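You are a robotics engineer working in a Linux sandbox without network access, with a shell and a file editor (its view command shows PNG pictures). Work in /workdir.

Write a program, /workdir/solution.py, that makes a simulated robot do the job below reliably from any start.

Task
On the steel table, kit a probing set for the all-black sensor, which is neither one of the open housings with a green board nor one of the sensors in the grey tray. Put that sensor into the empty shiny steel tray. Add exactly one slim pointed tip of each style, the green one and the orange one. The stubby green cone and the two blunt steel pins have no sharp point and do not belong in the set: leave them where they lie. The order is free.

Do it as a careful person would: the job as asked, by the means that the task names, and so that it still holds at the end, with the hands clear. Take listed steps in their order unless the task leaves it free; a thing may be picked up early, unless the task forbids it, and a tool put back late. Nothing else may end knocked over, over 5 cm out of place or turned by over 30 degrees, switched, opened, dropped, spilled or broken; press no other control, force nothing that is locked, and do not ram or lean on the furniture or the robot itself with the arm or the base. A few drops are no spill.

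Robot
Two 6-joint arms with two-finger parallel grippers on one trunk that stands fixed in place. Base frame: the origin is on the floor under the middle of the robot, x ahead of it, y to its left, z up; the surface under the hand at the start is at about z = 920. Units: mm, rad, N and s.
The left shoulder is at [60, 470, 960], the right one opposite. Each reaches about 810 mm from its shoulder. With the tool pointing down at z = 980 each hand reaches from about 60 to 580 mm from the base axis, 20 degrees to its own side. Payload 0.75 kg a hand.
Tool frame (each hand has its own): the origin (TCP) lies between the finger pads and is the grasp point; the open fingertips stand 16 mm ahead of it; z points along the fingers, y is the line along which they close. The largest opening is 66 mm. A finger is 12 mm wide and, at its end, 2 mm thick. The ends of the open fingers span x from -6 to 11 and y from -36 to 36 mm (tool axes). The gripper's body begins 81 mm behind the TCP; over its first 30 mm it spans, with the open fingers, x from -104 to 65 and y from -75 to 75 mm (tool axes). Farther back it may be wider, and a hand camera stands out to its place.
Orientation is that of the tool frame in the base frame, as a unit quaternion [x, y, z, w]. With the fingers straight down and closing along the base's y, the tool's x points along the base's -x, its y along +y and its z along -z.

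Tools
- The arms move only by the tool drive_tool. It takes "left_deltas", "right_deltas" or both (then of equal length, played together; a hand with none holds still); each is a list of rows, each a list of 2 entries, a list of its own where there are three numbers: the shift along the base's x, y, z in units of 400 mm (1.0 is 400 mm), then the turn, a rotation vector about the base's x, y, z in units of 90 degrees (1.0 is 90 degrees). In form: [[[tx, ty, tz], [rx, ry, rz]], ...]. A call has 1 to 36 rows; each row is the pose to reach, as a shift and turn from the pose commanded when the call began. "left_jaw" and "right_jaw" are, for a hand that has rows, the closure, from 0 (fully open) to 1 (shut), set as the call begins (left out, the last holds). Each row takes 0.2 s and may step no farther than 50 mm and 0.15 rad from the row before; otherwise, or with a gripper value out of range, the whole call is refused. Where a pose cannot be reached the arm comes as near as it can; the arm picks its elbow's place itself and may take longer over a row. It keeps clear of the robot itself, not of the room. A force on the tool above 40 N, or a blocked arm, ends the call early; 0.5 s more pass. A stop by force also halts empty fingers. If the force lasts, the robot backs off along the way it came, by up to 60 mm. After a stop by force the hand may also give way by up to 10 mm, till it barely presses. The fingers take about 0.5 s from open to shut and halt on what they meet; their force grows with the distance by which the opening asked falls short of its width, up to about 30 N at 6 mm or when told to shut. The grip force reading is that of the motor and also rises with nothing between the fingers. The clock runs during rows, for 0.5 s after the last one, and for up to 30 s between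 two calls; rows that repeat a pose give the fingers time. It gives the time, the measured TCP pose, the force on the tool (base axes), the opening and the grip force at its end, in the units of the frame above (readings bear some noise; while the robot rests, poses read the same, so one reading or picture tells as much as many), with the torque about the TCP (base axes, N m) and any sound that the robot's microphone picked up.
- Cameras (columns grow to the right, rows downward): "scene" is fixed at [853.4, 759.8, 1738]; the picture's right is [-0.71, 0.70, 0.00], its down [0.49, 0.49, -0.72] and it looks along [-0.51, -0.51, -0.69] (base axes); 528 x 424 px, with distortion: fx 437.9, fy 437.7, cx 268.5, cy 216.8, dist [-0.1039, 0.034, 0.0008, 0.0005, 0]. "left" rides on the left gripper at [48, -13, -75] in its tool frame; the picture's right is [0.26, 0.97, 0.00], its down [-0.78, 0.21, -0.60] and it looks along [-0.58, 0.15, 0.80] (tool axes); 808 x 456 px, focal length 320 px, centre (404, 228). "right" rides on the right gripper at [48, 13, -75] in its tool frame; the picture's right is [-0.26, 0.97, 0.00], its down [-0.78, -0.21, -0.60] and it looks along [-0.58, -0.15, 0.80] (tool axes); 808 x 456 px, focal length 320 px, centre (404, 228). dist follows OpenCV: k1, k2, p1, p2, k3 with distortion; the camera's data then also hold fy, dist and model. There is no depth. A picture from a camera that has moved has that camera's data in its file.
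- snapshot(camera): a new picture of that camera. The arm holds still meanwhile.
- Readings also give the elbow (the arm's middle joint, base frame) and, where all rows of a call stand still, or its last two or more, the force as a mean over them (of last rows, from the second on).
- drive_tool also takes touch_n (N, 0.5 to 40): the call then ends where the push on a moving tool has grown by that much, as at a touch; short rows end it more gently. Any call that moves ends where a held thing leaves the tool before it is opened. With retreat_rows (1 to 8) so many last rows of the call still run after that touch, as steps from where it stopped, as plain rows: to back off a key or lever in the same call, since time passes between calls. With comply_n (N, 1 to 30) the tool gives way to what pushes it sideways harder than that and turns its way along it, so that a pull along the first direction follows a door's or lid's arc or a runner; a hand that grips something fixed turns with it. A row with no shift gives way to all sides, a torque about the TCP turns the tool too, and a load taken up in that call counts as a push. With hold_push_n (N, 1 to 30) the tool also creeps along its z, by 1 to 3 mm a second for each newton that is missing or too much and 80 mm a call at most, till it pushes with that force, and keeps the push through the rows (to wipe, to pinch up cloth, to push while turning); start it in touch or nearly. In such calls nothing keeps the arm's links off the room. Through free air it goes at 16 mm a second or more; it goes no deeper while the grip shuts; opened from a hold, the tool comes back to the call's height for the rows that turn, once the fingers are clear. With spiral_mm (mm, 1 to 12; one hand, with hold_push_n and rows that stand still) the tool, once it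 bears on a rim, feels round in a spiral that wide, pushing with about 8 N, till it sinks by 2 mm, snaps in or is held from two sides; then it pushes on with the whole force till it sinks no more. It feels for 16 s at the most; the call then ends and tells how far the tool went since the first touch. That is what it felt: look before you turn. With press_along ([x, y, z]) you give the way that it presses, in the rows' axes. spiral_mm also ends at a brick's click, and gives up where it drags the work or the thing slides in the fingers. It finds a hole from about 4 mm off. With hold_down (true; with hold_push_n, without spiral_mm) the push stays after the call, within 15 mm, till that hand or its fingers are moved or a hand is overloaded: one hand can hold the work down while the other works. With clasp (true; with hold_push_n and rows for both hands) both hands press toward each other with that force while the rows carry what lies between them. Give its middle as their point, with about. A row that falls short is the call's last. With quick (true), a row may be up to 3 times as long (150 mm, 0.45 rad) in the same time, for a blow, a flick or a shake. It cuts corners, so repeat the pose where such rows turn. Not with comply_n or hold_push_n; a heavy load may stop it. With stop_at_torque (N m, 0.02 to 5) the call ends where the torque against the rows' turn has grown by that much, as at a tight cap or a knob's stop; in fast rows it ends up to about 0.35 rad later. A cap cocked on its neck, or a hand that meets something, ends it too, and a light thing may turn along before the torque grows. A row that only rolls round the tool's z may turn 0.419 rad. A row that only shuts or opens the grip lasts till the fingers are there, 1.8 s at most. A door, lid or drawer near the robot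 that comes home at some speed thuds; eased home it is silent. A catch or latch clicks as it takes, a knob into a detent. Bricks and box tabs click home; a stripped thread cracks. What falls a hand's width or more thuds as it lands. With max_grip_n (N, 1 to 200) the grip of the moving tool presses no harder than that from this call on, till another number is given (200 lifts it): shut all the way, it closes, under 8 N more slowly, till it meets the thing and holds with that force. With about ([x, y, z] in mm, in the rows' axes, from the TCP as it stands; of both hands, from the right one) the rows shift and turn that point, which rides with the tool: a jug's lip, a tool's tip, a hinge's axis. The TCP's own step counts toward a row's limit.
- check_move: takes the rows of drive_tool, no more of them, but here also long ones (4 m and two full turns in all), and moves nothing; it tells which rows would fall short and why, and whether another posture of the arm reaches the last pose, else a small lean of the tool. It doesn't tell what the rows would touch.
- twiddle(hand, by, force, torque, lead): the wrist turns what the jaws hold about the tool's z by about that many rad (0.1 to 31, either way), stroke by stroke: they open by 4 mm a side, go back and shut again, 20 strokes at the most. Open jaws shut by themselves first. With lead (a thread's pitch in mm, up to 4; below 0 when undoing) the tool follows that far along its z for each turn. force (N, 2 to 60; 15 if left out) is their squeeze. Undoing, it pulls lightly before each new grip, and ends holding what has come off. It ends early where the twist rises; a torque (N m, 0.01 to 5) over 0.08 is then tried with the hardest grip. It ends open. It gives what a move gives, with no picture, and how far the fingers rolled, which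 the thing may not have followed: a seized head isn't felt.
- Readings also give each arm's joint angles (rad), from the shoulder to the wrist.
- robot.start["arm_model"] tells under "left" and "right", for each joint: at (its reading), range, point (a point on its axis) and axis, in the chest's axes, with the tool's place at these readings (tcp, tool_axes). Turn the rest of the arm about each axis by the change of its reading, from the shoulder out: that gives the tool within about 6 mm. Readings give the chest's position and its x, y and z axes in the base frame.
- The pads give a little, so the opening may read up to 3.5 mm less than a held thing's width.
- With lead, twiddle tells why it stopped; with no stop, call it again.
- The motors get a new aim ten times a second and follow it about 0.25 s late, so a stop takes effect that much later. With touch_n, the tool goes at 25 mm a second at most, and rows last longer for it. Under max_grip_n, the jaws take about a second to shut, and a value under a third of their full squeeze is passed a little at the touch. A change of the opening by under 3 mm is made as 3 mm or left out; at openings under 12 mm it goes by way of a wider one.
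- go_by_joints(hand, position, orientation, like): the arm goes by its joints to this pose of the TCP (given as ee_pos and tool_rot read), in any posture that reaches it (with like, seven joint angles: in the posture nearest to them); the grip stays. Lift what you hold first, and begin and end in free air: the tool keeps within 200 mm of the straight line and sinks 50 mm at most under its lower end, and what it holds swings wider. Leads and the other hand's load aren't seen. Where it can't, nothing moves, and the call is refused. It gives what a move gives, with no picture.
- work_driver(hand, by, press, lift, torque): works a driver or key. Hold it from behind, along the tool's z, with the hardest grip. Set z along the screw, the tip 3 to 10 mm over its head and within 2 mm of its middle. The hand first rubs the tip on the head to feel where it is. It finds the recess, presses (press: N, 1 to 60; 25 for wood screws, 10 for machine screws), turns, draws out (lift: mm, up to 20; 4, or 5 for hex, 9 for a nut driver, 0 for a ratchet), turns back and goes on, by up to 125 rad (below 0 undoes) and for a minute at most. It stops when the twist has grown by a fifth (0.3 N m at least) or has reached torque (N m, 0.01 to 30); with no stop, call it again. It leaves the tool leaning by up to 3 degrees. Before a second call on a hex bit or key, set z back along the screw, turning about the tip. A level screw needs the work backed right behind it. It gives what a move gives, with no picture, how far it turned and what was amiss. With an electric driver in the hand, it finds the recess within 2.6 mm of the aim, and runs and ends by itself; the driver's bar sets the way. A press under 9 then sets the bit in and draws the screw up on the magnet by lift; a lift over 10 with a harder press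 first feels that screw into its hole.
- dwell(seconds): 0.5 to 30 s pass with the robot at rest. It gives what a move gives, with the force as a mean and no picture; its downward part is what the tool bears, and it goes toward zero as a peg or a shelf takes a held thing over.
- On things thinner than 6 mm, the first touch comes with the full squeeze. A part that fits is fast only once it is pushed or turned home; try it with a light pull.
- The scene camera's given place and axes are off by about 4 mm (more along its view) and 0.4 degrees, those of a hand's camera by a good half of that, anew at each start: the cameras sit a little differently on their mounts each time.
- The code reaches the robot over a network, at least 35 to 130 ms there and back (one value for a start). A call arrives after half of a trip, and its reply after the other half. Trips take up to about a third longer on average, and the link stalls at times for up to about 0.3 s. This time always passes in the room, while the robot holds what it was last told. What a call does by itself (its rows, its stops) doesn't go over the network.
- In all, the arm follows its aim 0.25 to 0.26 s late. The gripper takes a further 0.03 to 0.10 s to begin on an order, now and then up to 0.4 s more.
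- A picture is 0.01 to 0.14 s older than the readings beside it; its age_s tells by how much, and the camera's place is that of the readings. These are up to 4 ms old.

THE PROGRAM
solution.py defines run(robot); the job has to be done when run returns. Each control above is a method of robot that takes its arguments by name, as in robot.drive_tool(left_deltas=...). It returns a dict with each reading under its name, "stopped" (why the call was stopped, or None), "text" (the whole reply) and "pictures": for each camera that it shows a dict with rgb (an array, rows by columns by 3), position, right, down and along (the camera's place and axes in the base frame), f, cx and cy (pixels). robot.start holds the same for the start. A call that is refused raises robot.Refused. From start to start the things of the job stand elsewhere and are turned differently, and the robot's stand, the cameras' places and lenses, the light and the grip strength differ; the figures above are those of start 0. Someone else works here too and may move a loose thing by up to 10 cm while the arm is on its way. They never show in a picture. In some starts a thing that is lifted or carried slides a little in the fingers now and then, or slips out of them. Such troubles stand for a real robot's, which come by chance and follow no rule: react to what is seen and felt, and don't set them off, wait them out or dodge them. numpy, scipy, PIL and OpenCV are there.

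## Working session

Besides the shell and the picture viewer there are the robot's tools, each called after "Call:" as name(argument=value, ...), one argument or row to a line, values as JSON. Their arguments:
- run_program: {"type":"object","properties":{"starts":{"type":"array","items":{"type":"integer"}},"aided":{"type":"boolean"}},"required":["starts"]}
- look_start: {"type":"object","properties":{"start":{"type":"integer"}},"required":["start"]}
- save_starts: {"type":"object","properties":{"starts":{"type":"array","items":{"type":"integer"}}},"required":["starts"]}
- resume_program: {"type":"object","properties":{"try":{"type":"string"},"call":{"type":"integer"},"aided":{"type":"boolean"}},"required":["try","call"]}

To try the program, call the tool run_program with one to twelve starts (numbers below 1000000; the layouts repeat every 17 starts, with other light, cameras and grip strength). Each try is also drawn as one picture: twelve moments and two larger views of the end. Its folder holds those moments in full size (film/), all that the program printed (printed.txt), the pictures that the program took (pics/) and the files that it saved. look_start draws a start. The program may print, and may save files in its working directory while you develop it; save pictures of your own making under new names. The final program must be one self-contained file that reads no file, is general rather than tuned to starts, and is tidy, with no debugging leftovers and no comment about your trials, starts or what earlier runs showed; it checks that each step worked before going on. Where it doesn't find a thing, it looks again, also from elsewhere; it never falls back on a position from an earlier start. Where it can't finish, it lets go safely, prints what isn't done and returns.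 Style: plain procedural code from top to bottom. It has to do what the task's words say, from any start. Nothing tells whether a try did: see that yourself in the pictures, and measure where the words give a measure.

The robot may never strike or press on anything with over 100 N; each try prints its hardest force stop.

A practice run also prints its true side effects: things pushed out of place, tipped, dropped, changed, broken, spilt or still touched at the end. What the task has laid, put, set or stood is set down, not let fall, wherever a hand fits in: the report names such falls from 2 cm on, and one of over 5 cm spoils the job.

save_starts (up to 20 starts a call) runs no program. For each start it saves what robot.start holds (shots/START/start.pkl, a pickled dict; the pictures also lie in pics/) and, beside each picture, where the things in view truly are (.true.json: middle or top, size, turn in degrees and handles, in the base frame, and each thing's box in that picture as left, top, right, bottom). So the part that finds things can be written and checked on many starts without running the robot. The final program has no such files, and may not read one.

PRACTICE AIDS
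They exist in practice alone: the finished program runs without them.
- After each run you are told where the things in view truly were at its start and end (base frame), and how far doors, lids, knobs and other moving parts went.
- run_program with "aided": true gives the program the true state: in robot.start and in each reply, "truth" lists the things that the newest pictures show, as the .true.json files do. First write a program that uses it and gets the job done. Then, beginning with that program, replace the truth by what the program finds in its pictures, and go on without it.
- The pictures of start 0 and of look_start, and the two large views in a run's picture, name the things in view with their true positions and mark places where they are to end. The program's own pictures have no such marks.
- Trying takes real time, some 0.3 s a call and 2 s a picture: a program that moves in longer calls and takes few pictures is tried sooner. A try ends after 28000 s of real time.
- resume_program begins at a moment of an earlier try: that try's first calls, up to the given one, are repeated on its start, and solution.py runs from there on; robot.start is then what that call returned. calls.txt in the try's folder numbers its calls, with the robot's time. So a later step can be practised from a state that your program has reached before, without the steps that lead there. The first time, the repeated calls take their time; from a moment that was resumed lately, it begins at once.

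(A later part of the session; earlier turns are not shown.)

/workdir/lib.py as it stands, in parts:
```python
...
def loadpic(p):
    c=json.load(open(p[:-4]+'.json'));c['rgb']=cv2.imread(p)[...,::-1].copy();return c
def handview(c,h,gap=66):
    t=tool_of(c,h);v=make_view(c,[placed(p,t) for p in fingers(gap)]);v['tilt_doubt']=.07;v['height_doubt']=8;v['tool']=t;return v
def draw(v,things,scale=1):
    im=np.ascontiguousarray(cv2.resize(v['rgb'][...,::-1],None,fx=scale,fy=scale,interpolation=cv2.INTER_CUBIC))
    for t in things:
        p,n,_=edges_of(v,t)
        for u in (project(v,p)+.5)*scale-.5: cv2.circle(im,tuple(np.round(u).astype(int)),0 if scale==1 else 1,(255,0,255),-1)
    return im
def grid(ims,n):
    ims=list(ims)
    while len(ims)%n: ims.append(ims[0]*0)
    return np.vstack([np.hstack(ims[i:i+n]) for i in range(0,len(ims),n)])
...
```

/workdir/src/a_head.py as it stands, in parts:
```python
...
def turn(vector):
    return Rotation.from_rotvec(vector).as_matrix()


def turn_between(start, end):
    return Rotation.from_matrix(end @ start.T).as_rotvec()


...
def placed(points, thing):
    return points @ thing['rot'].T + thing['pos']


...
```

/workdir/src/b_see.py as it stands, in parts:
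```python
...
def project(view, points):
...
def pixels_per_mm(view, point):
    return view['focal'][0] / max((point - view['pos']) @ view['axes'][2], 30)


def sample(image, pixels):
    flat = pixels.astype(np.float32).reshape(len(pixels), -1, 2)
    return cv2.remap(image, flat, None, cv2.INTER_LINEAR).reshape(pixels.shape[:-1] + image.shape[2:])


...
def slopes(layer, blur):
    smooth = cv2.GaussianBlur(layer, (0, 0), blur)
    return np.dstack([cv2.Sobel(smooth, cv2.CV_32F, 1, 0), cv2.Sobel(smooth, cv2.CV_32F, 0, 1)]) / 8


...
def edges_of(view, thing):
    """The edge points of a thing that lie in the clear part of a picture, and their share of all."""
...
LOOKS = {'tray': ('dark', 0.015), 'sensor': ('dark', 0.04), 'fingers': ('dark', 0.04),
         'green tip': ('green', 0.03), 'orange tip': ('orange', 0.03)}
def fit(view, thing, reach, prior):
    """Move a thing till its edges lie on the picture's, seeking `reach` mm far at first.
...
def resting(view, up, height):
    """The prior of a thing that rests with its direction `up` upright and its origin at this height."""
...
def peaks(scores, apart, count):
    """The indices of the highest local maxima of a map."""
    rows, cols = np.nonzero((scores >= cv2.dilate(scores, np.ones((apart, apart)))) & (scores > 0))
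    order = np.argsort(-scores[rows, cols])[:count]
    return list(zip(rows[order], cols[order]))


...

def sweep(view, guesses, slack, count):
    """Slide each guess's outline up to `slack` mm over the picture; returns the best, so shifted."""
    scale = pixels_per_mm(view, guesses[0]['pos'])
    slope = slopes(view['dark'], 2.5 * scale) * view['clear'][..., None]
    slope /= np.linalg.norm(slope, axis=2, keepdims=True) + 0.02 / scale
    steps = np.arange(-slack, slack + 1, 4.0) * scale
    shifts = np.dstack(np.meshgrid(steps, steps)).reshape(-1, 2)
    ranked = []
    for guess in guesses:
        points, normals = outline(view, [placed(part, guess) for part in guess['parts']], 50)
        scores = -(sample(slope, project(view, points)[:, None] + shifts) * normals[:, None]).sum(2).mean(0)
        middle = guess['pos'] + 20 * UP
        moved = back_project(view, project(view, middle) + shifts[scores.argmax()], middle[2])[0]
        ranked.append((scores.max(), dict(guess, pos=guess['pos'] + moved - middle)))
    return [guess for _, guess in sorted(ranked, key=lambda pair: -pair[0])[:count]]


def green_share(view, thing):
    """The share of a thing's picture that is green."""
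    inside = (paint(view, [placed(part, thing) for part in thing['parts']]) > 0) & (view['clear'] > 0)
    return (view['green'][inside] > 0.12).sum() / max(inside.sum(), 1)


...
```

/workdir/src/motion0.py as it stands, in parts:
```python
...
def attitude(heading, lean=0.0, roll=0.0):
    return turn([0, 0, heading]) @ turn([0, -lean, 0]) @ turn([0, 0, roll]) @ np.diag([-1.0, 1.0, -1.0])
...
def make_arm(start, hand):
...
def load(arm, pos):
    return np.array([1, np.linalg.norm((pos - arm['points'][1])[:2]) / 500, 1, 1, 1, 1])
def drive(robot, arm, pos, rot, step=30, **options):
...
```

View /workdir/z.png

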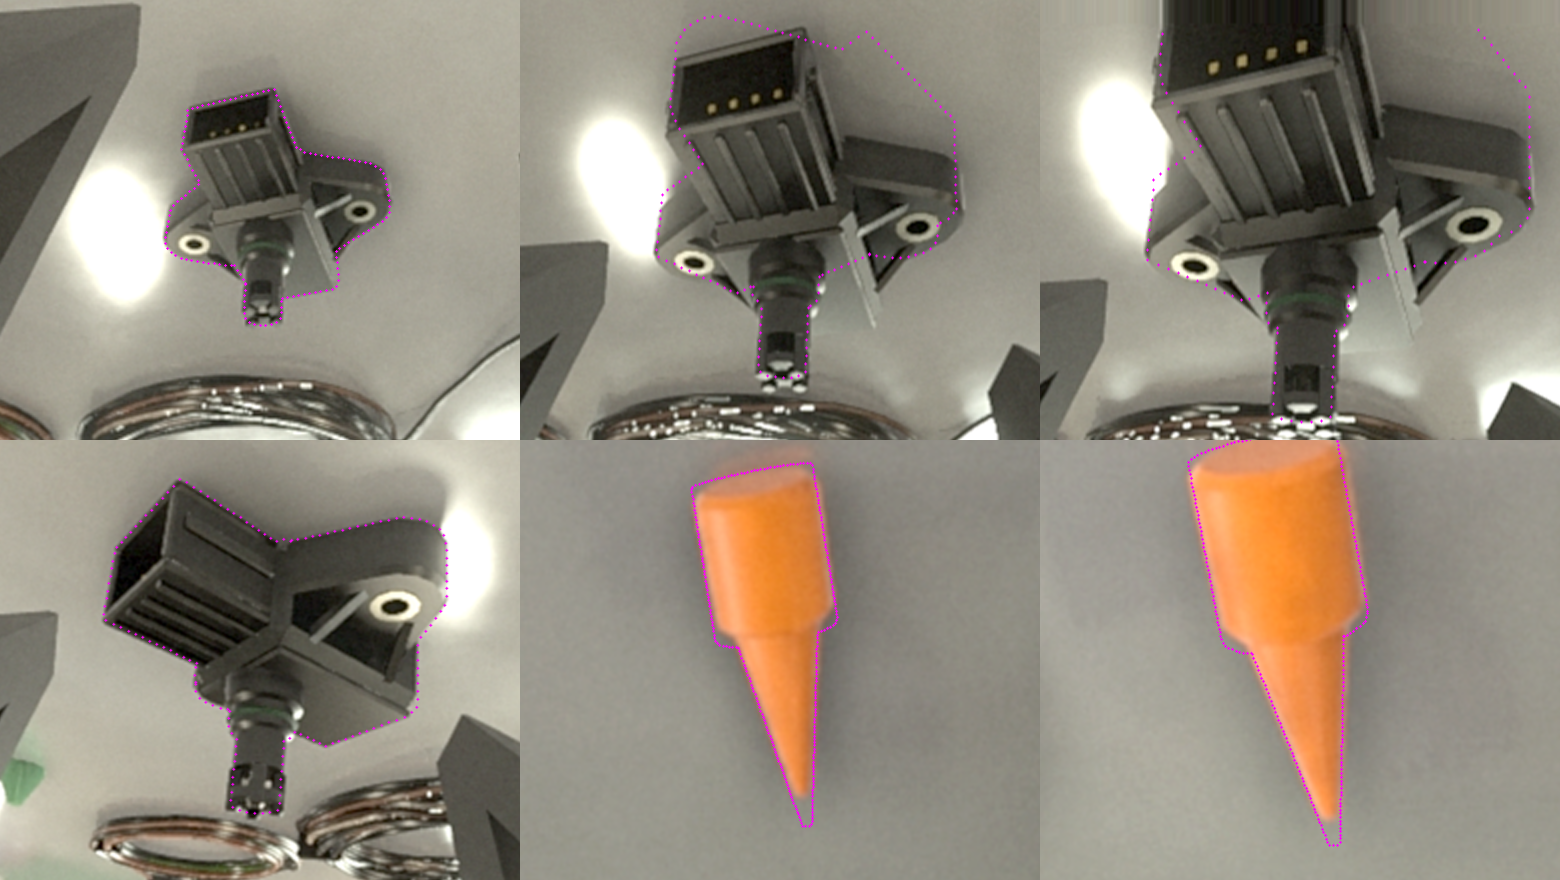

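```bash
cd /workdir; cat src/motion0.py - > solution.py <<'E'
def run(robot):
    arms={h:make_arm(robot.start,h) for h in ('left','right')}
    T={t['name']:t for t in robot.start['truth']}
    tray=np.array(T['steel tray']['centre']);s=np.array(T['pressure sensor']['centre'])
    n=np.array([t for t in robot.start['truth'] if 'nozzle' in t['name']][0]['centre'])
    def look(h,target,back,z,tilt,daz=0,roll=0):
        a=arms[h];sh=a['points'][1];d=target-sh;az=np.arctan2(d[1],d[0])+daz
        p=np.r_[target[:2],z]-back*np.array([np.cos(az),np.sin(az),0])
        while np.linalg.norm(p-200*attitude(az,tilt)[:,2]-sh)>575 and tilt<1: tilt+=.03
        drive(robot,a,p,attitude(az,tilt,roll));robot.snapshot(camera=h)
    h='right'
    look(h,tray,170,1100,0);look(h,tray,120,1050,0);look(h,tray,60,1030,0);look(h,tray,120,1050,.5);look(h,tray,130,1080,0,.8);look(h,tray,130,1080,0,-.8)
    look(h,n,30,1040,0);look(h,n,10,990,0,-.6);look(h,n,10,975,0,-.6);look(h,n,10,990,0,1)
    drive(robot,arms[h],np.array([330,-470,1100.]),attitude(0))
    h='left'
    look(h,s,150,1080,0);look(h,s,60,1050,.6)
    look(h,tray,170,1100,0);look(h,tray,120,1060,.6);look(h,tray,30,1050,.7)
E
```

```text
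(no output)
```

Call:
run_program(
  starts=[0,4,10,15],
  aided=true,
)

```text
start 0: the program ran to its end; ended at 42 s after 31 calls; force stops 0; side effects: none; picture: runs/006_start0/film.png
truly, at the start (base frame, mm): pressure sensor middle [656.0, 286.0, 957.0], turned -84.0 degrees; steel tray middle [355.0, 0.0, 945.0], turned 165.0 degrees; dosing nozzle middle [510.0, -167.0, 927.0], turned 0.0 degrees; dosing nozzle middle [410.0, -167.0, 927.0], turned 0.0 degrees; tumbling cone middle [684.0, 46.0, 932.0], turned 23.0 degrees; eight millimetre gauge pin middle [631.0, -163.0, 925.0], turned 0.0 degrees; nine millimetre gauge pin middle [371.0, 227.0, 926.0], turned 0.0 degrees
truly, at the end (base frame, mm): pressure sensor middle [706.0, 329.0, 957.0], turned -83.0 degrees; steel tray middle [355.0, 0.0, 945.0], turned 165.0 degrees; dosing nozzle middle [510.0, -167.0, 927.0], turned 0.0 degrees; dosing nozzle middle [410.0, -167.0, 927.0], turned 0.0 degrees; tumbling cone middle [684.0, 46.0, 932.0], turned 23.0 degrees; eight millimetre gauge pin middle [631.0, -163.0, 925.0], turned 0.0 degrees; nine millimetre gauge pin middle [371.0, 227.0, 926.0], turned 0.0 degrees; staked housing middle [590.0, -435.0, 937.0], turned -95.0 degrees; returned sensor middle [590.0, -610.0, 961.0], turned 1.0 degrees; returned sensor middle [710.0, -610.0, 961.0], turned 2.0 degrees; incoming tray middle [710.0, -610.0, 930.0], turned 0.0 degrees; staked housing middle [730.0, -465.0, 937.0], turned -94.0 degrees
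r 11 [-0.  -1.   1.7] [ 0.4 -0.2  0. ] None 21 [-42.  -6. -14.   2.]
r 3 [-1.  -1.   1.4] [ 0.3 -0.3  0.1] None 19 [-42.   0. -19.   2.]
r 3 [-1.9 -0.5  0. ] [ 0.3 -0.2  0.1] None 27 [-42.   6. -30.   2.]
r 5 [ 1.  -3.   1.6] [ 0.1  0.3 -0.2] None 18 [-39.   6. -30.   2.]
r 10 [ 1.9 -0.5  0.2] [0.1 0.3 0.1] None 28 [-39.   2. -23.   2.]
r 17 [ 0.9 -0.   0.1] [-0.1 -0.1  0. ] None 29 [-39.   2. -23.   2.]
r 11 [-0.5  1.5 -0.3] [ 0.2  0.3 -0.1] None 29 [-39.   1. -20.   2.]
r 6 [-0.3  0.8 -1.2] [ 0.1 -0.1 -0. ] None 26 [-39.   2. -20.   2.]
r 1 [-2.4 -0.7 -4.1] [-0.3  0.8 -0.2] None 9 [-39.   1. -20.   2.]
r 17 [ 0.1  0.1 -0.8] [-0.2  0.4 -0.3] None 29 [-39.   1. -14.   2.]
r 16 [-0.2 -1.6  0. ] [0.  0.1 0.1] None 14 [-39.   1. -14.   2.]
l 14 [ 0.1 -0.4 -1.1] [-0.4  0.4 -0.1] None 29 [-47.  -8. -12.   4.]
l 7 [-0.9  0.4  1.7] [ 0.2 -0.  -0.2] None 25 [-45.  -8. -12.   4.]
l 13 [-1.2  1.8  0.3] [-0.2 -0.   0.2] None 20 [-45.  -8. -12.   4.]
l 6 [-1.8  0.8  0.7] [-0.3  0.  -0.6] None 17 [-41.  -8. -12.   0.]
l 4 [ 0.6  1.3 -0.1] [0.1 0.4 0.3] None 17 [-41.  -8. -11.   0.]

start 4: the program ran to its end; ended at 43 s after 31 calls; force stops 0; side effects: none; picture: runs/006_start4/film.png
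truly, at the start (base frame, mm): pressure sensor middle [688.0, 233.0, 957.0], turned 151.0 degrees; steel tray middle [383.0, 69.0, 945.0], turned -12.0 degrees; dosing nozzle middle [560.0, -167.0, 927.0], turned 0.0 degrees; dosing nozzle middle [460.0, -167.0, 927.0], turned 0.0 degrees; tumbling cone middle [684.0, 50.0, 932.0], turned -82.0 degrees; eight millimetre gauge pin middle [681.0, -163.0, 925.0], turned 0.0 degrees; nine millimetre gauge pin middle [421.0, 227.0, 926.0], turned 0.0 degrees
truly, at the end (base frame, mm): pressure sensor middle [688.0, 233.0, 957.0], turned 151.0 degrees; steel tray middle [383.0, 69.0, 945.0], turned -12.0 degrees; dosing nozzle middle [529.0, -115.0, 927.0], turned 2.0 degrees; dosing nozzle middle [460.0, -167.0, 927.0], turned 0.0 degrees; tumbling cone middle [684.0, 50.0, 932.0], turned -82.0 degrees; eight millimetre gauge pin middle [681.0, -163.0, 925.0], turned 0.0 degrees; nine millimetre gauge pin middle [421.0, 227.0, 926.0], turned 0.0 degrees; staked housing middle [640.0, -435.0, 937.0], turned -95.0 degrees; returned sensor middle [640.0, -610.0, 961.0], turned 1.0 degrees
r 11 [-0.9 -0.6  1.1] [-0.1 -0.1 -0.1] None 30 [-47.  -5. -14.   4.]
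r 3 [-2.1 -0.7 -0.2] [0.1 0.1 0.4] None 28 [-47.   0. -23.   4.]
r 3 [-0.4 -2.  -3.6] [-0.5  0.5  0.2] None 8 [-47.   0. -23.   4.]
r 3 [-0.9 -3.2  2.9] [ 0.1 -0.1 -0.2] None 23 [-40.   0. -23.  -1.]
r 9 [ 1.4 -0.6  0.1] [ 0.1 -0.3  0. ] None 31 [-40.   1. -23.  -1.]
r 17 [-0.9  0.2 -0.7] [ 0.1 -0.   0.2] None 31 [-40.   1. -23.  -1.]
r 12 [-0.  -0.7 -0.2] [ 0.1 -0.1 -0.1] None 31 [-40.   3. -23.  -1.]
r 6 [ 0.6 -0.3 -2.5] [0.  0.3 0. ] None 20 [-40.   1. -23.  -1.]
r 1 [-0.3  0.5 -3.7] [0.2 0.2 0.1] None 5 [-40.   1. -23.  -1.]
r 17 [ 1.1 -0.9 -1.4] [-0.6  0.1 -0. ] None 31 [-40.  -3. -17.  -1.]
r 17 [ 0.8 -1.3 -0.2] [-0.1 -0.1 -0.1] None 15 [-42.  -3. -17.  -1.]
l 16 [-0.6  1.2 -0.7] [-0.1  0.3  0.3] None 32 [-47.  -5. -16.   4.]
l 4 [-0.6 -1.3 -1.4] [ 0.3  0.5 -0.4] None 9 [-47.  -8. -16.  10.]
l 13 [-0.6  1.3 -3.4] [0.5 0.4 0.1] None 20 [-48.  -8. -16.   5.]
l 7 [-1.6 -0.8  1.6] [-0.4 -0.1 -0.3] None 17 [-45.  -8. -16.   4.]
l 4 [0.2 1.2 2.3] [-0.5 -0.2  0.3] None 17 [-45.  -4. -19.   4.]

start 10: the program ran to its end; ended at 42 s after 31 calls; force stops 0; side effects: none; picture: runs/006_start10/film.png
truly, at the start (base frame, mm): pressure sensor middle [647.0, 174.0, 957.0], turned 70.0 degrees; steel tray middle [375.0, -17.0, 945.0], turned -68.0 degrees; dosing nozzle middle [510.0, -217.0, 927.0], turned 0.0 degrees; dosing nozzle middle [410.0, -217.0, 927.0], turned 0.0 degrees; tumbling cone middle [625.0, -24.0, 932.0], turned -160.0 degrees; eight millimetre gauge pin middle [631.0, -213.0, 925.0], turned 0.0 degrees; nine millimetre gauge pin middle [371.0, 177.0, 926.0], turned 0.0 degrees
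truly, at the end (base frame, mm): pressure sensor middle [647.0, 174.0, 957.0], turned 70.0 degrees; steel tray middle [375.0, -17.0, 945.0], turned -68.0 degrees; dosing nozzle middle [510.0, -217.0, 927.0], turned 0.0 degrees; dosing nozzle middle [410.0, -217.0, 927.0], turned 0.0 degrees; tumbling cone middle [625.0, -24.0, 932.0], turned -160.0 degrees; eight millimetre gauge pin middle [631.0, -213.0, 925.0], turned 0.0 degrees; nine millimetre gauge pin middle [371.0, 177.0, 926.0], turned 0.0 degrees; staked housing middle [590.0, -485.0, 937.0], turned -95.0 degrees; returned sensor middle [590.0, -660.0, 961.0], turned 1.0 degrees; staked housing middle [730.0, -515.0, 937.0], turned -94.0 degrees
r 10 [ 0.2 -0.  -0.9] [ 0.   0.  -0.2] None 23 [-47.  -6. -14.   3.]
r 3 [-0.3 -0.3  0.3] [-0.1  0.1  0.1] None 20 [-47.  -6. -14.   3.]
r 3 [-1.3  0.4 -0.5] [-0.2  0.   0.2] None 28 [-47.  -6. -14.   3.]
r 6 [-0.8 -1.2  3.8] [ 0.  -0.2 -0.1] None 18 [-43.  -6. -14.   4.]
r 10 [-0.6  0.3  0.3] [ 0.1 -0.1  0. ] None 29 [-43.  -5. -16.   4.]
r 17 [-0.4  0.  -0.2] [-0.   0.2  0.2] None 23 [-43.  -5. -16.   4.]
r 11 [-0.8 -1.2 -1. ] [-0.4  0.2  0.1] None 15 [-43.  -5. -16.   4.]
r 7 [-0.   0.2 -0.5] [ 0.3 -0.1  0.1] None 9 [-43.  -3. -16.  -0.]
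r 1 [-0.   0.9 -2.4] [ 0.1 -0.  -0.2] None 3 [-43.  -3. -16.  -3.]
r 17 [ 0.2 -0.9 -1.9] [-0.2  0.  -0.2] None 25 [-43.  -3. -19.  -3.]
r 16 [0.9 0.8 1.6] [-0.1  0.3 -0.1] None 14 [-50.  -3. -19.   3.]
l 16 [0.  0.5 0.2] [ 0.1  0.3 -0. ] None 27 [-47.  -9.  -9.   4.]
l 5 [-1.6 -0.7  0.5] [ 0.1  0.1 -0.2] None 8 [-47.  -9.  -9.   3.]
l 11 [-0.3  1.5 -2.3] [ 0.2  0.1 -0. ] None 20 [-47.  -9.  -9.   3.]
l 7 [-2.5 -0.4  2.1] [-0.2  0.4 -0.3] None 18 [-45.  -9.  -9.   5.]
l 4 [-0.6  0.3  0.1] [-0.1  0.1  0.1] None 16 [-45.  -8. -10.   5.]

start 15: the program ran to its end; ended at 41 s after 31 calls; force stops 0; side effects: none; picture: runs/006_start15/film.png
truly, at the start (base frame, mm): pressure sensor middle [619.0, 207.0, 957.0], turned 179.0 degrees; steel tray middle [460.0, 50.0, 945.0], turned 0.0 degrees; dosing nozzle middle [510.0, -117.0, 927.0], turned 0.0 degrees; dosing nozzle middle [410.0, -117.0, 927.0], turned 0.0 degrees; tumbling cone middle [664.0, 99.0, 932.0], turned 119.0 degrees; eight millimetre gauge pin middle [631.0, -113.0, 925.0], turned 0.0 degrees; nine millimetre gauge pin middle [371.0, 277.0, 926.0], turned 0.0 degrees
truly, at the end (base frame, mm): pressure sensor middle [619.0, 207.0, 957.0], turned 179.0 degrees; steel tray middle [460.0, 50.0, 945.0], turned 0.0 degrees; dosing nozzle middle [510.0, -117.0, 927.0], turned 0.0 degrees; dosing nozzle middle [410.0, -117.0, 927.0], turned 0.0 degrees; tumbling cone middle [664.0, 99.0, 932.0], turned 119.0 degrees; eight millimetre gauge pin middle [631.0, -113.0, 925.0], turned 0.0 degrees; nine millimetre gauge pin middle [371.0, 277.0, 926.0], turned 0.0 degrees; returned sensor middle [590.0, -560.0, 961.0], turned 1.0 degrees; staked housing middle [590.0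, -385.0, 937.0], turned -95.0 degrees; returned sensor middle [710.0, -560.0, 961.0], turned 2.0 degrees; incoming tray middle [710.0, -560.0, 930.0], turned 0.0 degrees; short harness coil middle [863.0, 49.0, 927.0], turned -50.0 degrees; staked housing middle [730.0, -415.0, 937.0], turned -94.0 degrees
r 10 [1.  0.1 1.7] [ 0.2 -0.2 -0.2] None 23 [-47.  -7. -10.   4.]
r 3 [-0.1 -0.9 -0.6] [-0.3  0.4  0.2] None 5 [-47.  -8. -10.   7.]
r 3 [-0.6  0.1  2. ] [ 0.  -0.1 -0. ] None 23 [-47.  -7.  -9.   7.]
r 3 [-1.1  0.2  3.8] [ 0.4 -0.5 -0.3] None 21 [-43.  -7.  -9.   4.]
r 9 [ 0.4 -2.6 -1.4] [-0.3 -0.2  0. ] None 23 [-43.  -5. -15.   4.]
r 17 [-2.   0.4 -0.9] [ 0.3  0.3 -0.1] None 26 [-43.  -5. -17.   4.]
r 8 [-0.9  0.7  0.7] [ 0.   0.3 -0.1] None 27 [-43.  -5. -17.   4.]
r 6 [3.4 0.9 2.3] [ 0.3 -0.5  0.3] None 25 [-43.  -7.  -9.   4.]
r 1 [0.2 0.1 0.8] [ 0.3 -0.  -0.3] None 5 [-43.  -6.  -9.   3.]
r 17 [ 0.5 -0.9 -1.6] [-0.5 -0.1 -0.1] None 22 [-43.  -6.  -9.   3.]
r 17 [-0.5  0.6 -0.3] [-0.1  0.1 -0.1] None 10 [-42.  -6.  -9.   3.]
l 16 [ 1.  -1.3 -0.9] [-0.2  0.   0.2] None 28 [-47.  -9. -11.   4.]
l 6 [-0.5  0.1  4. ] [ 0.1 -0.4 -0.4] None 24 [-45.  -9. -11.   6.]
l 8 [-0.4  1.7  0.8] [ 0.2  0.2 -0. ] None 22 [-45.  -9. -11.   6.]
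l 7 [-1.1 -0.9  1.1] [-0.4  0.3 -0.2] None 17 [-44.  -9. -11.   7.]
l 4 [-2.4 -1.6  1.1] [ 0.  -0.2 -0.2] None 18 [-44.  -8. -11.   7.]
```

```bash
cd /workdir; python3 - <<'E'
s=open('src/b_see.py').read()
a=s.index('def sweep(');b=s.index('def green_share(')
s=s[:a]+'''def swung(view, thing, spin):
    """A thing turned about the camera."""
    return dict(thing, pos=view['pos'] + turn(spin) @ (thing['pos'] - view['pos']), rot=turn(spin) @ thing['rot'])


def sweep(view, guesses, slack, count):
    """Swing each guess up to `slack` mm across the line of sight; returns those that meet the most edges."""
    name, sight = guesses[0]['name'], guesses[0]['pos'] - view['pos']
    layer, faint = LOOKS[name]
    order = 2 if name == 'tray' else 1
    slope = -slopes(view[layer], 0.8) @ np.complex64([1, 1j]) * view['clear']
    field = (slope / (np.abs(slope) + 1e-6)) ** order * np.abs(slope) / (np.abs(slope) + faint)
    pitch = max(slack / 10, 2.5)
    field = cv2.GaussianBlur(np.dstack([field.real, field.imag]), (0, 0), 0.8 * pitch * pixels_per_mm(view, guesses[0]['pos']))
    steps = np.arange(-slack, slack + 0.1, pitch) / np.linalg.norm(sight)
    spins = np.dstack(np.meshgrid(steps, steps)).reshape(-1, 2) @ np.linalg.svd(sight[None])[2][1:]
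    swings = turn(spins)
    ranked = []
    for guess in guesses:
        points, normals, _ = edges_of(view, guess)
        if len(points) < 20:
            continue
        wanted = (normals[::2] @ [1, 1j]) ** order
        seen = sample(field, project(view, (points[::2] - view['pos']) @ swings.transpose(0, 2, 1) + view['pos']))
        scores = (seen[..., 0] @ wanted.real + seen[..., 1] @ wanted.imag) / (len(wanted) + 10)
        ranked += [(scores.reshape(len(steps), -1)[cell], guess, spins.reshape(len(steps), -1, 3)[cell])
                   for cell in peaks(np.float32(scores.reshape(len(steps), -1)), 5, 2)]
    return [swung(view, guess, spin) for _, guess, spin in sorted(ranked, key=lambda entry: -entry[0])[:count]]


def track(view, thing, prior):
    """Fit a thing whose pose is known but for the camera's error."""
    sight = thing['pos'] - view['pos']
    distance = np.linalg.norm(sight)
    guesses = [swung(view, thing, sight / distance * view['tilt_doubt'] * k) for k in (-2, -1, 0, 1, 2)]
    guesses = sweep(view, guesses, 14 + 2 * view['tilt_doubt'] * distance, 4) + [thing]
    return max((fit(view, guess, 7, prior) for guess in guesses), key=lambda found: found['score'])


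'''+s[b:]
open('src/b_see.py','w').write(s)
E
cat > t3.py <<'E'
from lib import *
ims=[];DATA=[]
for s in (0,4,10,15):
    T={t['name']:t for t in json.load(open(f'shots/{s}/pics/000_scene.true.json'))['things']}
    def tr(n,name,**k): return dict(name=name,pos=np.r_[T[n]['centre'][:2],920],rot=turn(UP*np.radians(T[n]['yaw'])),**k)
    P=[p for p in sorted(glob.glob(f'runs/006_start{s}/pics/*.png')) if 'scene' not in p]
    P=[P[1]]+P[2:]
    for i,p in enumerate(P):
        h='left' if 'left' in p else 'right'
        v=handview(loadpic(p),h)
        k=tr('steel tray','tray')
        if i in(11,12): k=tr('pressure sensor','sensor',parts=SENSOR);k['pos']=k['pos']
        if i in(8,9): continue
        t=track(v,k,resting(v,UP,TABLE))
        E=k['rot']@t['rot'].T;tool=v['tool'];d=k['pos']-E@(t['pos']-tool['pos'])-tool['pos']
        e=np.degrees(turn_between(np.eye(3),E))
        print(s,i,h[0],k['name'][0],tool['pos'].round(),'lean',round(np.degrees(np.arccos(-tool['rot'][2,2]))),'E',e.round(1),'tool',(e@tool['rot']).round(1),'d',d.round(1),f"{t['score']:.2f} {t['share']:.2f}")
        DATA.append((p,h,t))
        if s==4: ims.append(draw(v,[t]))
pickle.dump(DATA,open('fits.pkl','wb'))
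cv2.imwrite('z.png',grid([ims[i] for i in(1,3,5,7,12,13)],2))
E
python3 t3.py
```

```text
0 0 r t [ 266. -114. 1124.] lean 1 E [-2.  -1.9  3.6] tool [ 2.  -1.9 -3.6] d [-1.8  9.9 22.8] 0.81 0.54
0 1 r t [ 265. -145. 1102.] lean 0 E [ 1.3 -5.9  3.3] tool [ 4.3 -4.3 -3.3] d [-3.6  4.7 -3.3] 0.74 0.67
0 2 r t [ 290. -103. 1052.] lean 1 E [ 1.7 -6.6  3.7] tool [ 4.7 -5.  -3.7] d [-5.1  7.8 -5.9] 0.74 0.65
0 3 r t [ 321.  -51. 1030.] lean 0 E [ 0.6 -4.5  4.4] tool [ 3.5 -2.9 -4.5] d [-2.4  4.3  5.2] 0.79 0.62
0 4 r t [ 292. -105. 1052.] lean 29 E [-1.  -7.3  4.5] tool [ 3.7 -3.  -7.2] d [-9.6  8.6  6.7] 0.78 0.74
0 5 r t [ 388. -127. 1080.] lean 0 E [ 0.7 -4.8  3.8] tool [ 4.8  0.5 -3.8] d [-0.   2.6 -0.6] 0.76 0.74
0 6 r t [ 229.  -27. 1080.] lean 0 E [ 1.1 -3.9  3.7] tool [-0.3 -4.  -3.7] d [-4.8 10.7  7.6] 0.82 0.85
0 7 r t [ 484. -182. 1040.] lean 3 E [-1.3 -6.2 -1.1] tool [ 4.6 -4.4  0.8] d [-11.7  -1.8   5.2] 0.71 0.17
0 10 r t [ 510. -177.  989.] lean 7 E [-4.7 -1.2  8. ] tool [ 0.1  4.8 -8. ] d [16.1  4.9  9.2] 0.84 0.32
0 11 l s [ 513.  329. 1079.] lean 1 E [ 4.2  1.  -5. ] tool [-3.8  2.3  5. ] d [-2.   0.2  7.4] 0.70 1.00
0 12 l s [ 598.  303. 1052.] lean 34 E [ 7.2 -4.8 -6.8] tool [-3.  -2.5 10.3] d [-64.3 -42.5   3.2] 0.38 1.00
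0 13 l t [ 263.  145. 1100.] lean 0 E [ 2.7 -2.3 -5.3] tool [-3.4  1.   5.3] d [5.5 6.2 2.7] 0.82 0.77
0 14 l t [ 289.  102. 1061.] lean 34 E [ 4.5 -3.8 -5.8] tool [-1.3  1.9  7.9] d [3.6 5.3 0.4] 0.83 0.75
0 15 l t [ 340.   26. 1050.] lean 40 E [ 3.  -2.5 -8.4] tool [2.5 1.2 8.9] d [10.2  7.9 -1.6] 0.82 0.51
4 0 r t [ 311. -168. 1125.] lean 1 E [ 2.9 -0.4  7.3] tool [-2.8 -0.5 -7.4] d [41.3 -5.3 -9.7] 0.74 0.13
4 1 r t [ 294.  -77. 1101.] lean 0 E [ 2.2 -5.7  3. ] tool [ 3.8 -4.8 -3. ] d [-0.8  4.6 -3. ] 0.76 0.68
4 2 r t [ 319.  -35. 1050.] lean 3 E [ 1.8 -6.   3.3] tool [ 4.1 -4.6 -3.6] d [-4.4  7.1 -0.5] 0.75 0.66
4 3 r t [ 352.   16. 1026.] lean 16 E [ 1.2 -5.8  5.4] tool [ 2.6 -4.  -6.4] d [-2.   6.5  5.2] 0.78 0.58
4 4 r t [ 320.  -38. 1053.] lean 29 E [ 0.2 -6.3  4.9] tool [ 2.3 -3.5 -6.8] d [-4.8  8.6  8.5] 0.80 0.75
4 5 r t [ 418.  -57. 1080.] lean 31 E [ 0.8 -4.7  3.3] tool [ 2.4  0.4 -5.2] d [ 2.3  6.2 -9.5] 0.76 0.78
4 6 r t [ 256.   39. 1080.] lean 31 E [ 2.2 -5.8  5.2] tool [-3.4 -6.1 -4.1] d [-7.5  5.1 12.3] 0.83 0.72
4 7 r t [ 534. -183. 1040.] lean 16 E [-0.  -0.3  3.8] tool [-0.8 -0.3 -3.7] d [ 9.5 -8.5  0.3] 0.90 0.11
4 10 r t [ 561. -178.  989.] lean 29 E [-2.6 -4.1  3.1] tool [ 2.1  2.5 -4.7] d [ -3.    5.7 -10.5] 0.89 0.30
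4 11 l s [ 547.  286. 1079.] lean 12 E [-1.   1.6 -2.8] tool [2.1 1.2 2.4] d [-6.   7.3  2.6] 0.65 1.00
4 12 l s [ 632.  252. 1049.] lean 34 E [-0.5  1.2 -2.4] tool [2.1 0.9 1.5] d [-4.4  6.3 -1.7] 0.69 0.80
4 13 l t [ 275.  202. 1096.] lean 1 E [-1.4  2.4 -1.6] tool [2.7 0.4 1.7] d [-2.8  9.4  2.8] 0.82 0.83
4 14 l t [ 306.  161. 1062.] lean 35 E [ 0.2  1.5 -1.1] tool [1.5 1.1 0.3] d [-0.1  7.6 -0.4] 0.81 0.73
4 15 l t [ 364.   93. 1052.] lean 41 E [-0.9  3.4 -3.5] tool [4.7 1.4 0.6] d [ 9.3 13.2 -0.9] 0.81 0.51
10 0 r t [ 305. -181. 1125.] lean 1 E [ 0.1 -1.  -1.9] tool [-0.1 -1.   2. ] d [-3.6 -2.5  2.3] 0.79 0.35
10 1 r t [ 278. -156. 1099.] lean 0 E [-0.7  3.3 -3.2] tool [-2.3  2.4  3.2] d [ 4.9 -1.2 16.2] 0.86 0.79
10 2 r t [ 306. -116. 1050.] lean 0 E [-0.1  3.2 -3. ] tool [-2.6  1.9  3. ] d [ 5.3 -2.9 11.2] 0.84 0.68
10 3 r t [ 339.  -66. 1030.] lean 0 E [-0.2  2.6 -3.2] tool [-2.1  1.6  3.2] d [ 0.8 -1.6  9.7] 0.87 0.67
10 4 r t [ 306. -117. 1054.] lean 29 E [ 1.9  2.5 -2.3] tool [-1.6 -0.1  3.5] d [ 4.7 -4.   2.7] 0.82 0.76
10 5 r t [ 399. -144. 1080.] lean 0 E [ 1.5 -0.6 -3.4] tool [ 0.9 -1.3  3.4] d [-2.3 -3.1  3.6] 0.78 0.73
10 6 r t [ 246.  -38. 1080.] lean 0 E [ 0.8 -0.8 -2.5] tool [-0.6 -0.9  2.5] d [-1.4 -4.8 -1. ] 0.80 0.68
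10 7 r t [ 483. -233. 1039.] lean 0 E [-1.8 -1.9 -3.9] tool [ 2.5 -0.8  3.9] d [-11.2   3.2   5.1] 0.81 0.09
10 10 r t [ 510. -228.  988.] lean 0 E [ 0.8  3.6 -3.5] tool [-3.6 -0.6  3.5] d [ 3.  -4.8  0.6] 0.84 0.28
10 11 l s [ 513.  241. 1080.] lean 8 E [-1.1 -1.1  1.9] tool [ 0.2 -1.5 -2. ] d [-7.4 -2.2  1.5] 0.65 1.00
10 12 l s [ 593.  200. 1051.] lean 34 E [-1.5  0.4  1.5] tool [ 0.4 -0.3 -2.1] d [-1.7 -0.9  1.9] 0.63 0.67
10 13 l t [ 282.  126. 1097.] lean 0 E [-1.8  0.6  0.7] tool [ 1.5 -1.2 -0.7] d [-1.  -0.   2.5] 0.83 0.83
10 14 l t [ 307.   83. 1062.] lean 34 E [-1.9 -1.7  1.4] tool [-1.1 -2.6 -0.9] d [-10.   -2.3  -1.7] 0.82 0.72
10 15 l t [ 358.    8. 1050.] lean 40 E [-2.1 -0.5  1.8] tool [-0.6 -2.  -1.9] d [-8.   2.2  2.9] 0.83 0.50
15 0 r t [ 263. -122. 1125.] lean 1 E [ 3.2  3.  -3. ] tool [-3.3  3.   3. ] d [-8.3 -8.8 -2.9] 0.68 0.39
15 1 r t [ 357.  -85. 1102.] lean 7 E [ 3.2  3.9 -3.1] tool [-4.6 -0.1  3.7] d [-5.2 -7.4  3.1] 0.74 0.78
15 2 r t [ 387.  -46. 1050.] lean 12 E [ 3.2  4.2 -2.7] tool [-4.6 -0.   3.7] d [ -6.6 -12.1   6.2] 0.77 0.72
15 3 r t [ 423.    2. 1032.] lean 24 E [ 3.5  4.4 -3.6] tool [-3.6 -0.1  5.6] d [-2.8 -8.5  2.6] 0.78 0.62
15 4 r t [ 386.  -45. 1054.] lean 29 E [ 3.2  4.9 -4.5] tool [-2.9  0.5  6.7] d [-4.2 -8.   3.6] 0.80 0.73
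15 5 r t [ 479.  -81. 1079.] lean 42 E [ 3.4  5.2 -1.9] tool [-2.1 -4.1  4.5] d [  2.1 -17.1  18.4] 0.81 0.70
15 6 r t [ 329.   36. 1079.] lean 43 E [ 3.2  6.  -2.8] tool [-0.9  5.6  4.7] d [ -3.1 -14.7   0.8] 0.78 0.68
15 7 r t [ 485. -135. 1041.] lean 12 E [ 4.5  3.  -5.1] tool [-4.2 -0.4  6.1] d [-4.1 -3.8 -1. ] 0.82 0.24
15 10 r t [ 511. -128.  988.] lean 22 E [ 3.9  5.4 -2.1] tool [-3.9 -4.4  3.8] d [ 6.8 -9.4  9. ] 0.81 0.65
15 11 l s [ 484.  269. 1079.] lean 0 E [-1.7  2.6  0.5] tool [ 2.7  1.6 -0.5] d [1.1 8.3 0.2] 0.73 1.00
15 12 l s [ 565.  232. 1054.] lean 35 E [-1.8  3.3  0.1] tool [ 2.5  2.2 -1.8] d [ 3.9  7.3 -2.1] 0.73 0.79
15 13 l t [ 342.  174. 1100.] lean 0 E [-1.3  1.7  0.9] tool [ 2.1  0.2 -0.9] d [ 0.5  8.6 -2.3] 0.80 0.77
15 14 l t [ 376.  135. 1061.] lean 34 E [-1.5  1.6  3. ] tool [ 0.2 -0.  -3.7] d [-0.6  3.  -5.7] 0.80 0.72
15 15 l t [ 437.   69. 1051.] lean 40 E [-2.6  4.   0.3] tool [ 3.4  0.8 -3.3] d [11.5 10.8 -3.2] 0.84 0.51
```

View /workdir/z.png

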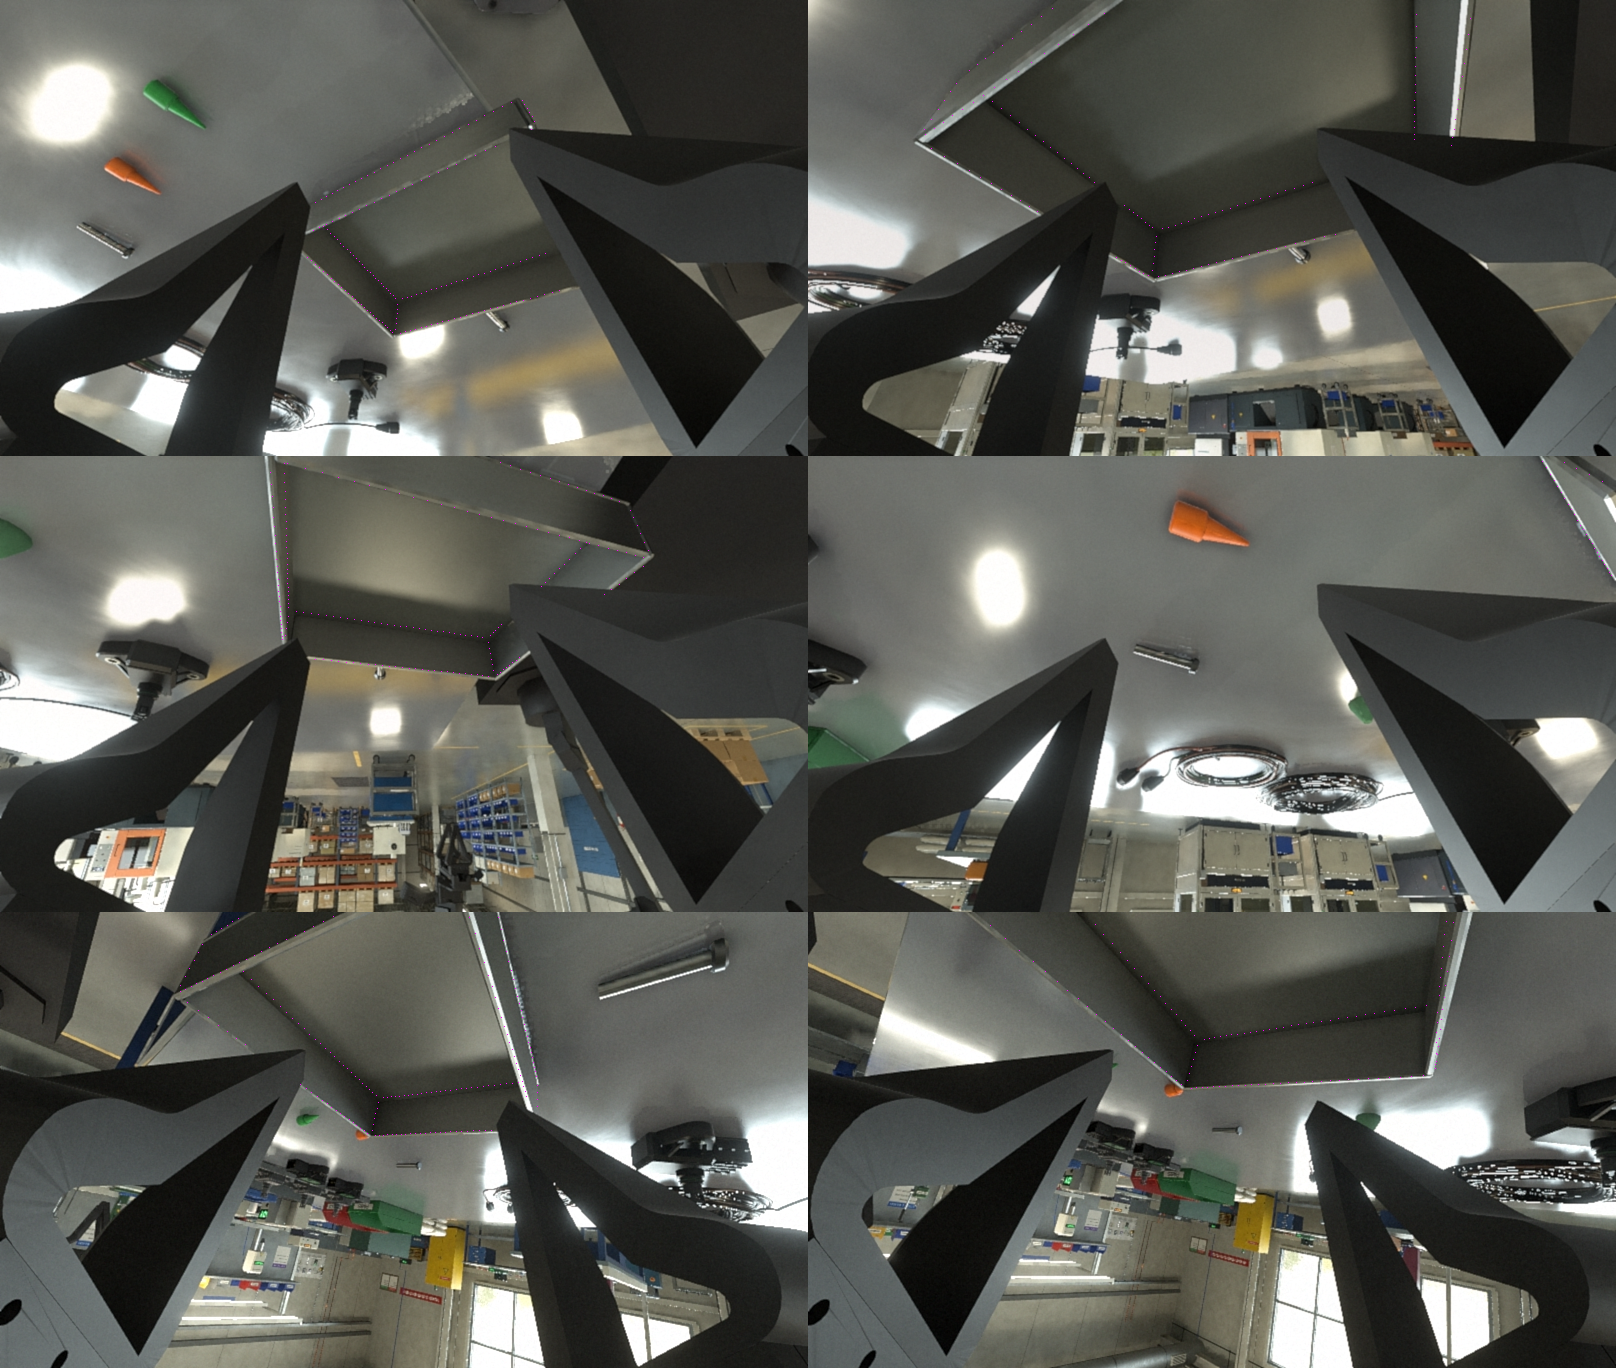

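```bash
cd /workdir; python3 - <<'E'
from lib import *
D=pickle.load(open('fits.pkl','rb'))
ims=[]
for i,(x0,y0) in ((14+3,(90,60)),(14+12,(150,30)),(14+5,(540,30)),(28+3,(60,60))):
    p,h,t=D[i];v=handview(loadpic(p),h)
    if i==31:
        u=project(v,placed(np.array([[109,89,50],[-109,89,50],[109,-89,50],[-109,-89,50]]),t));u=u[np.argmin(np.linalg.norm(u-[400,100],axis=1))];x0,y0=max(int(u[0])-80,0),max(int(u[1])-50,0)
    im=draw(dict(v,rgb=(255*np.clip(v['rgb']/220.,0,1)**.7).astype(np.uint8)),[t],5)
    ims.append(im[y0*5:y0*5+520,x0*5:x0*5+760])
cv2.imwrite('z.png',grid(ims,2))
E
```

```text
(no output)
```

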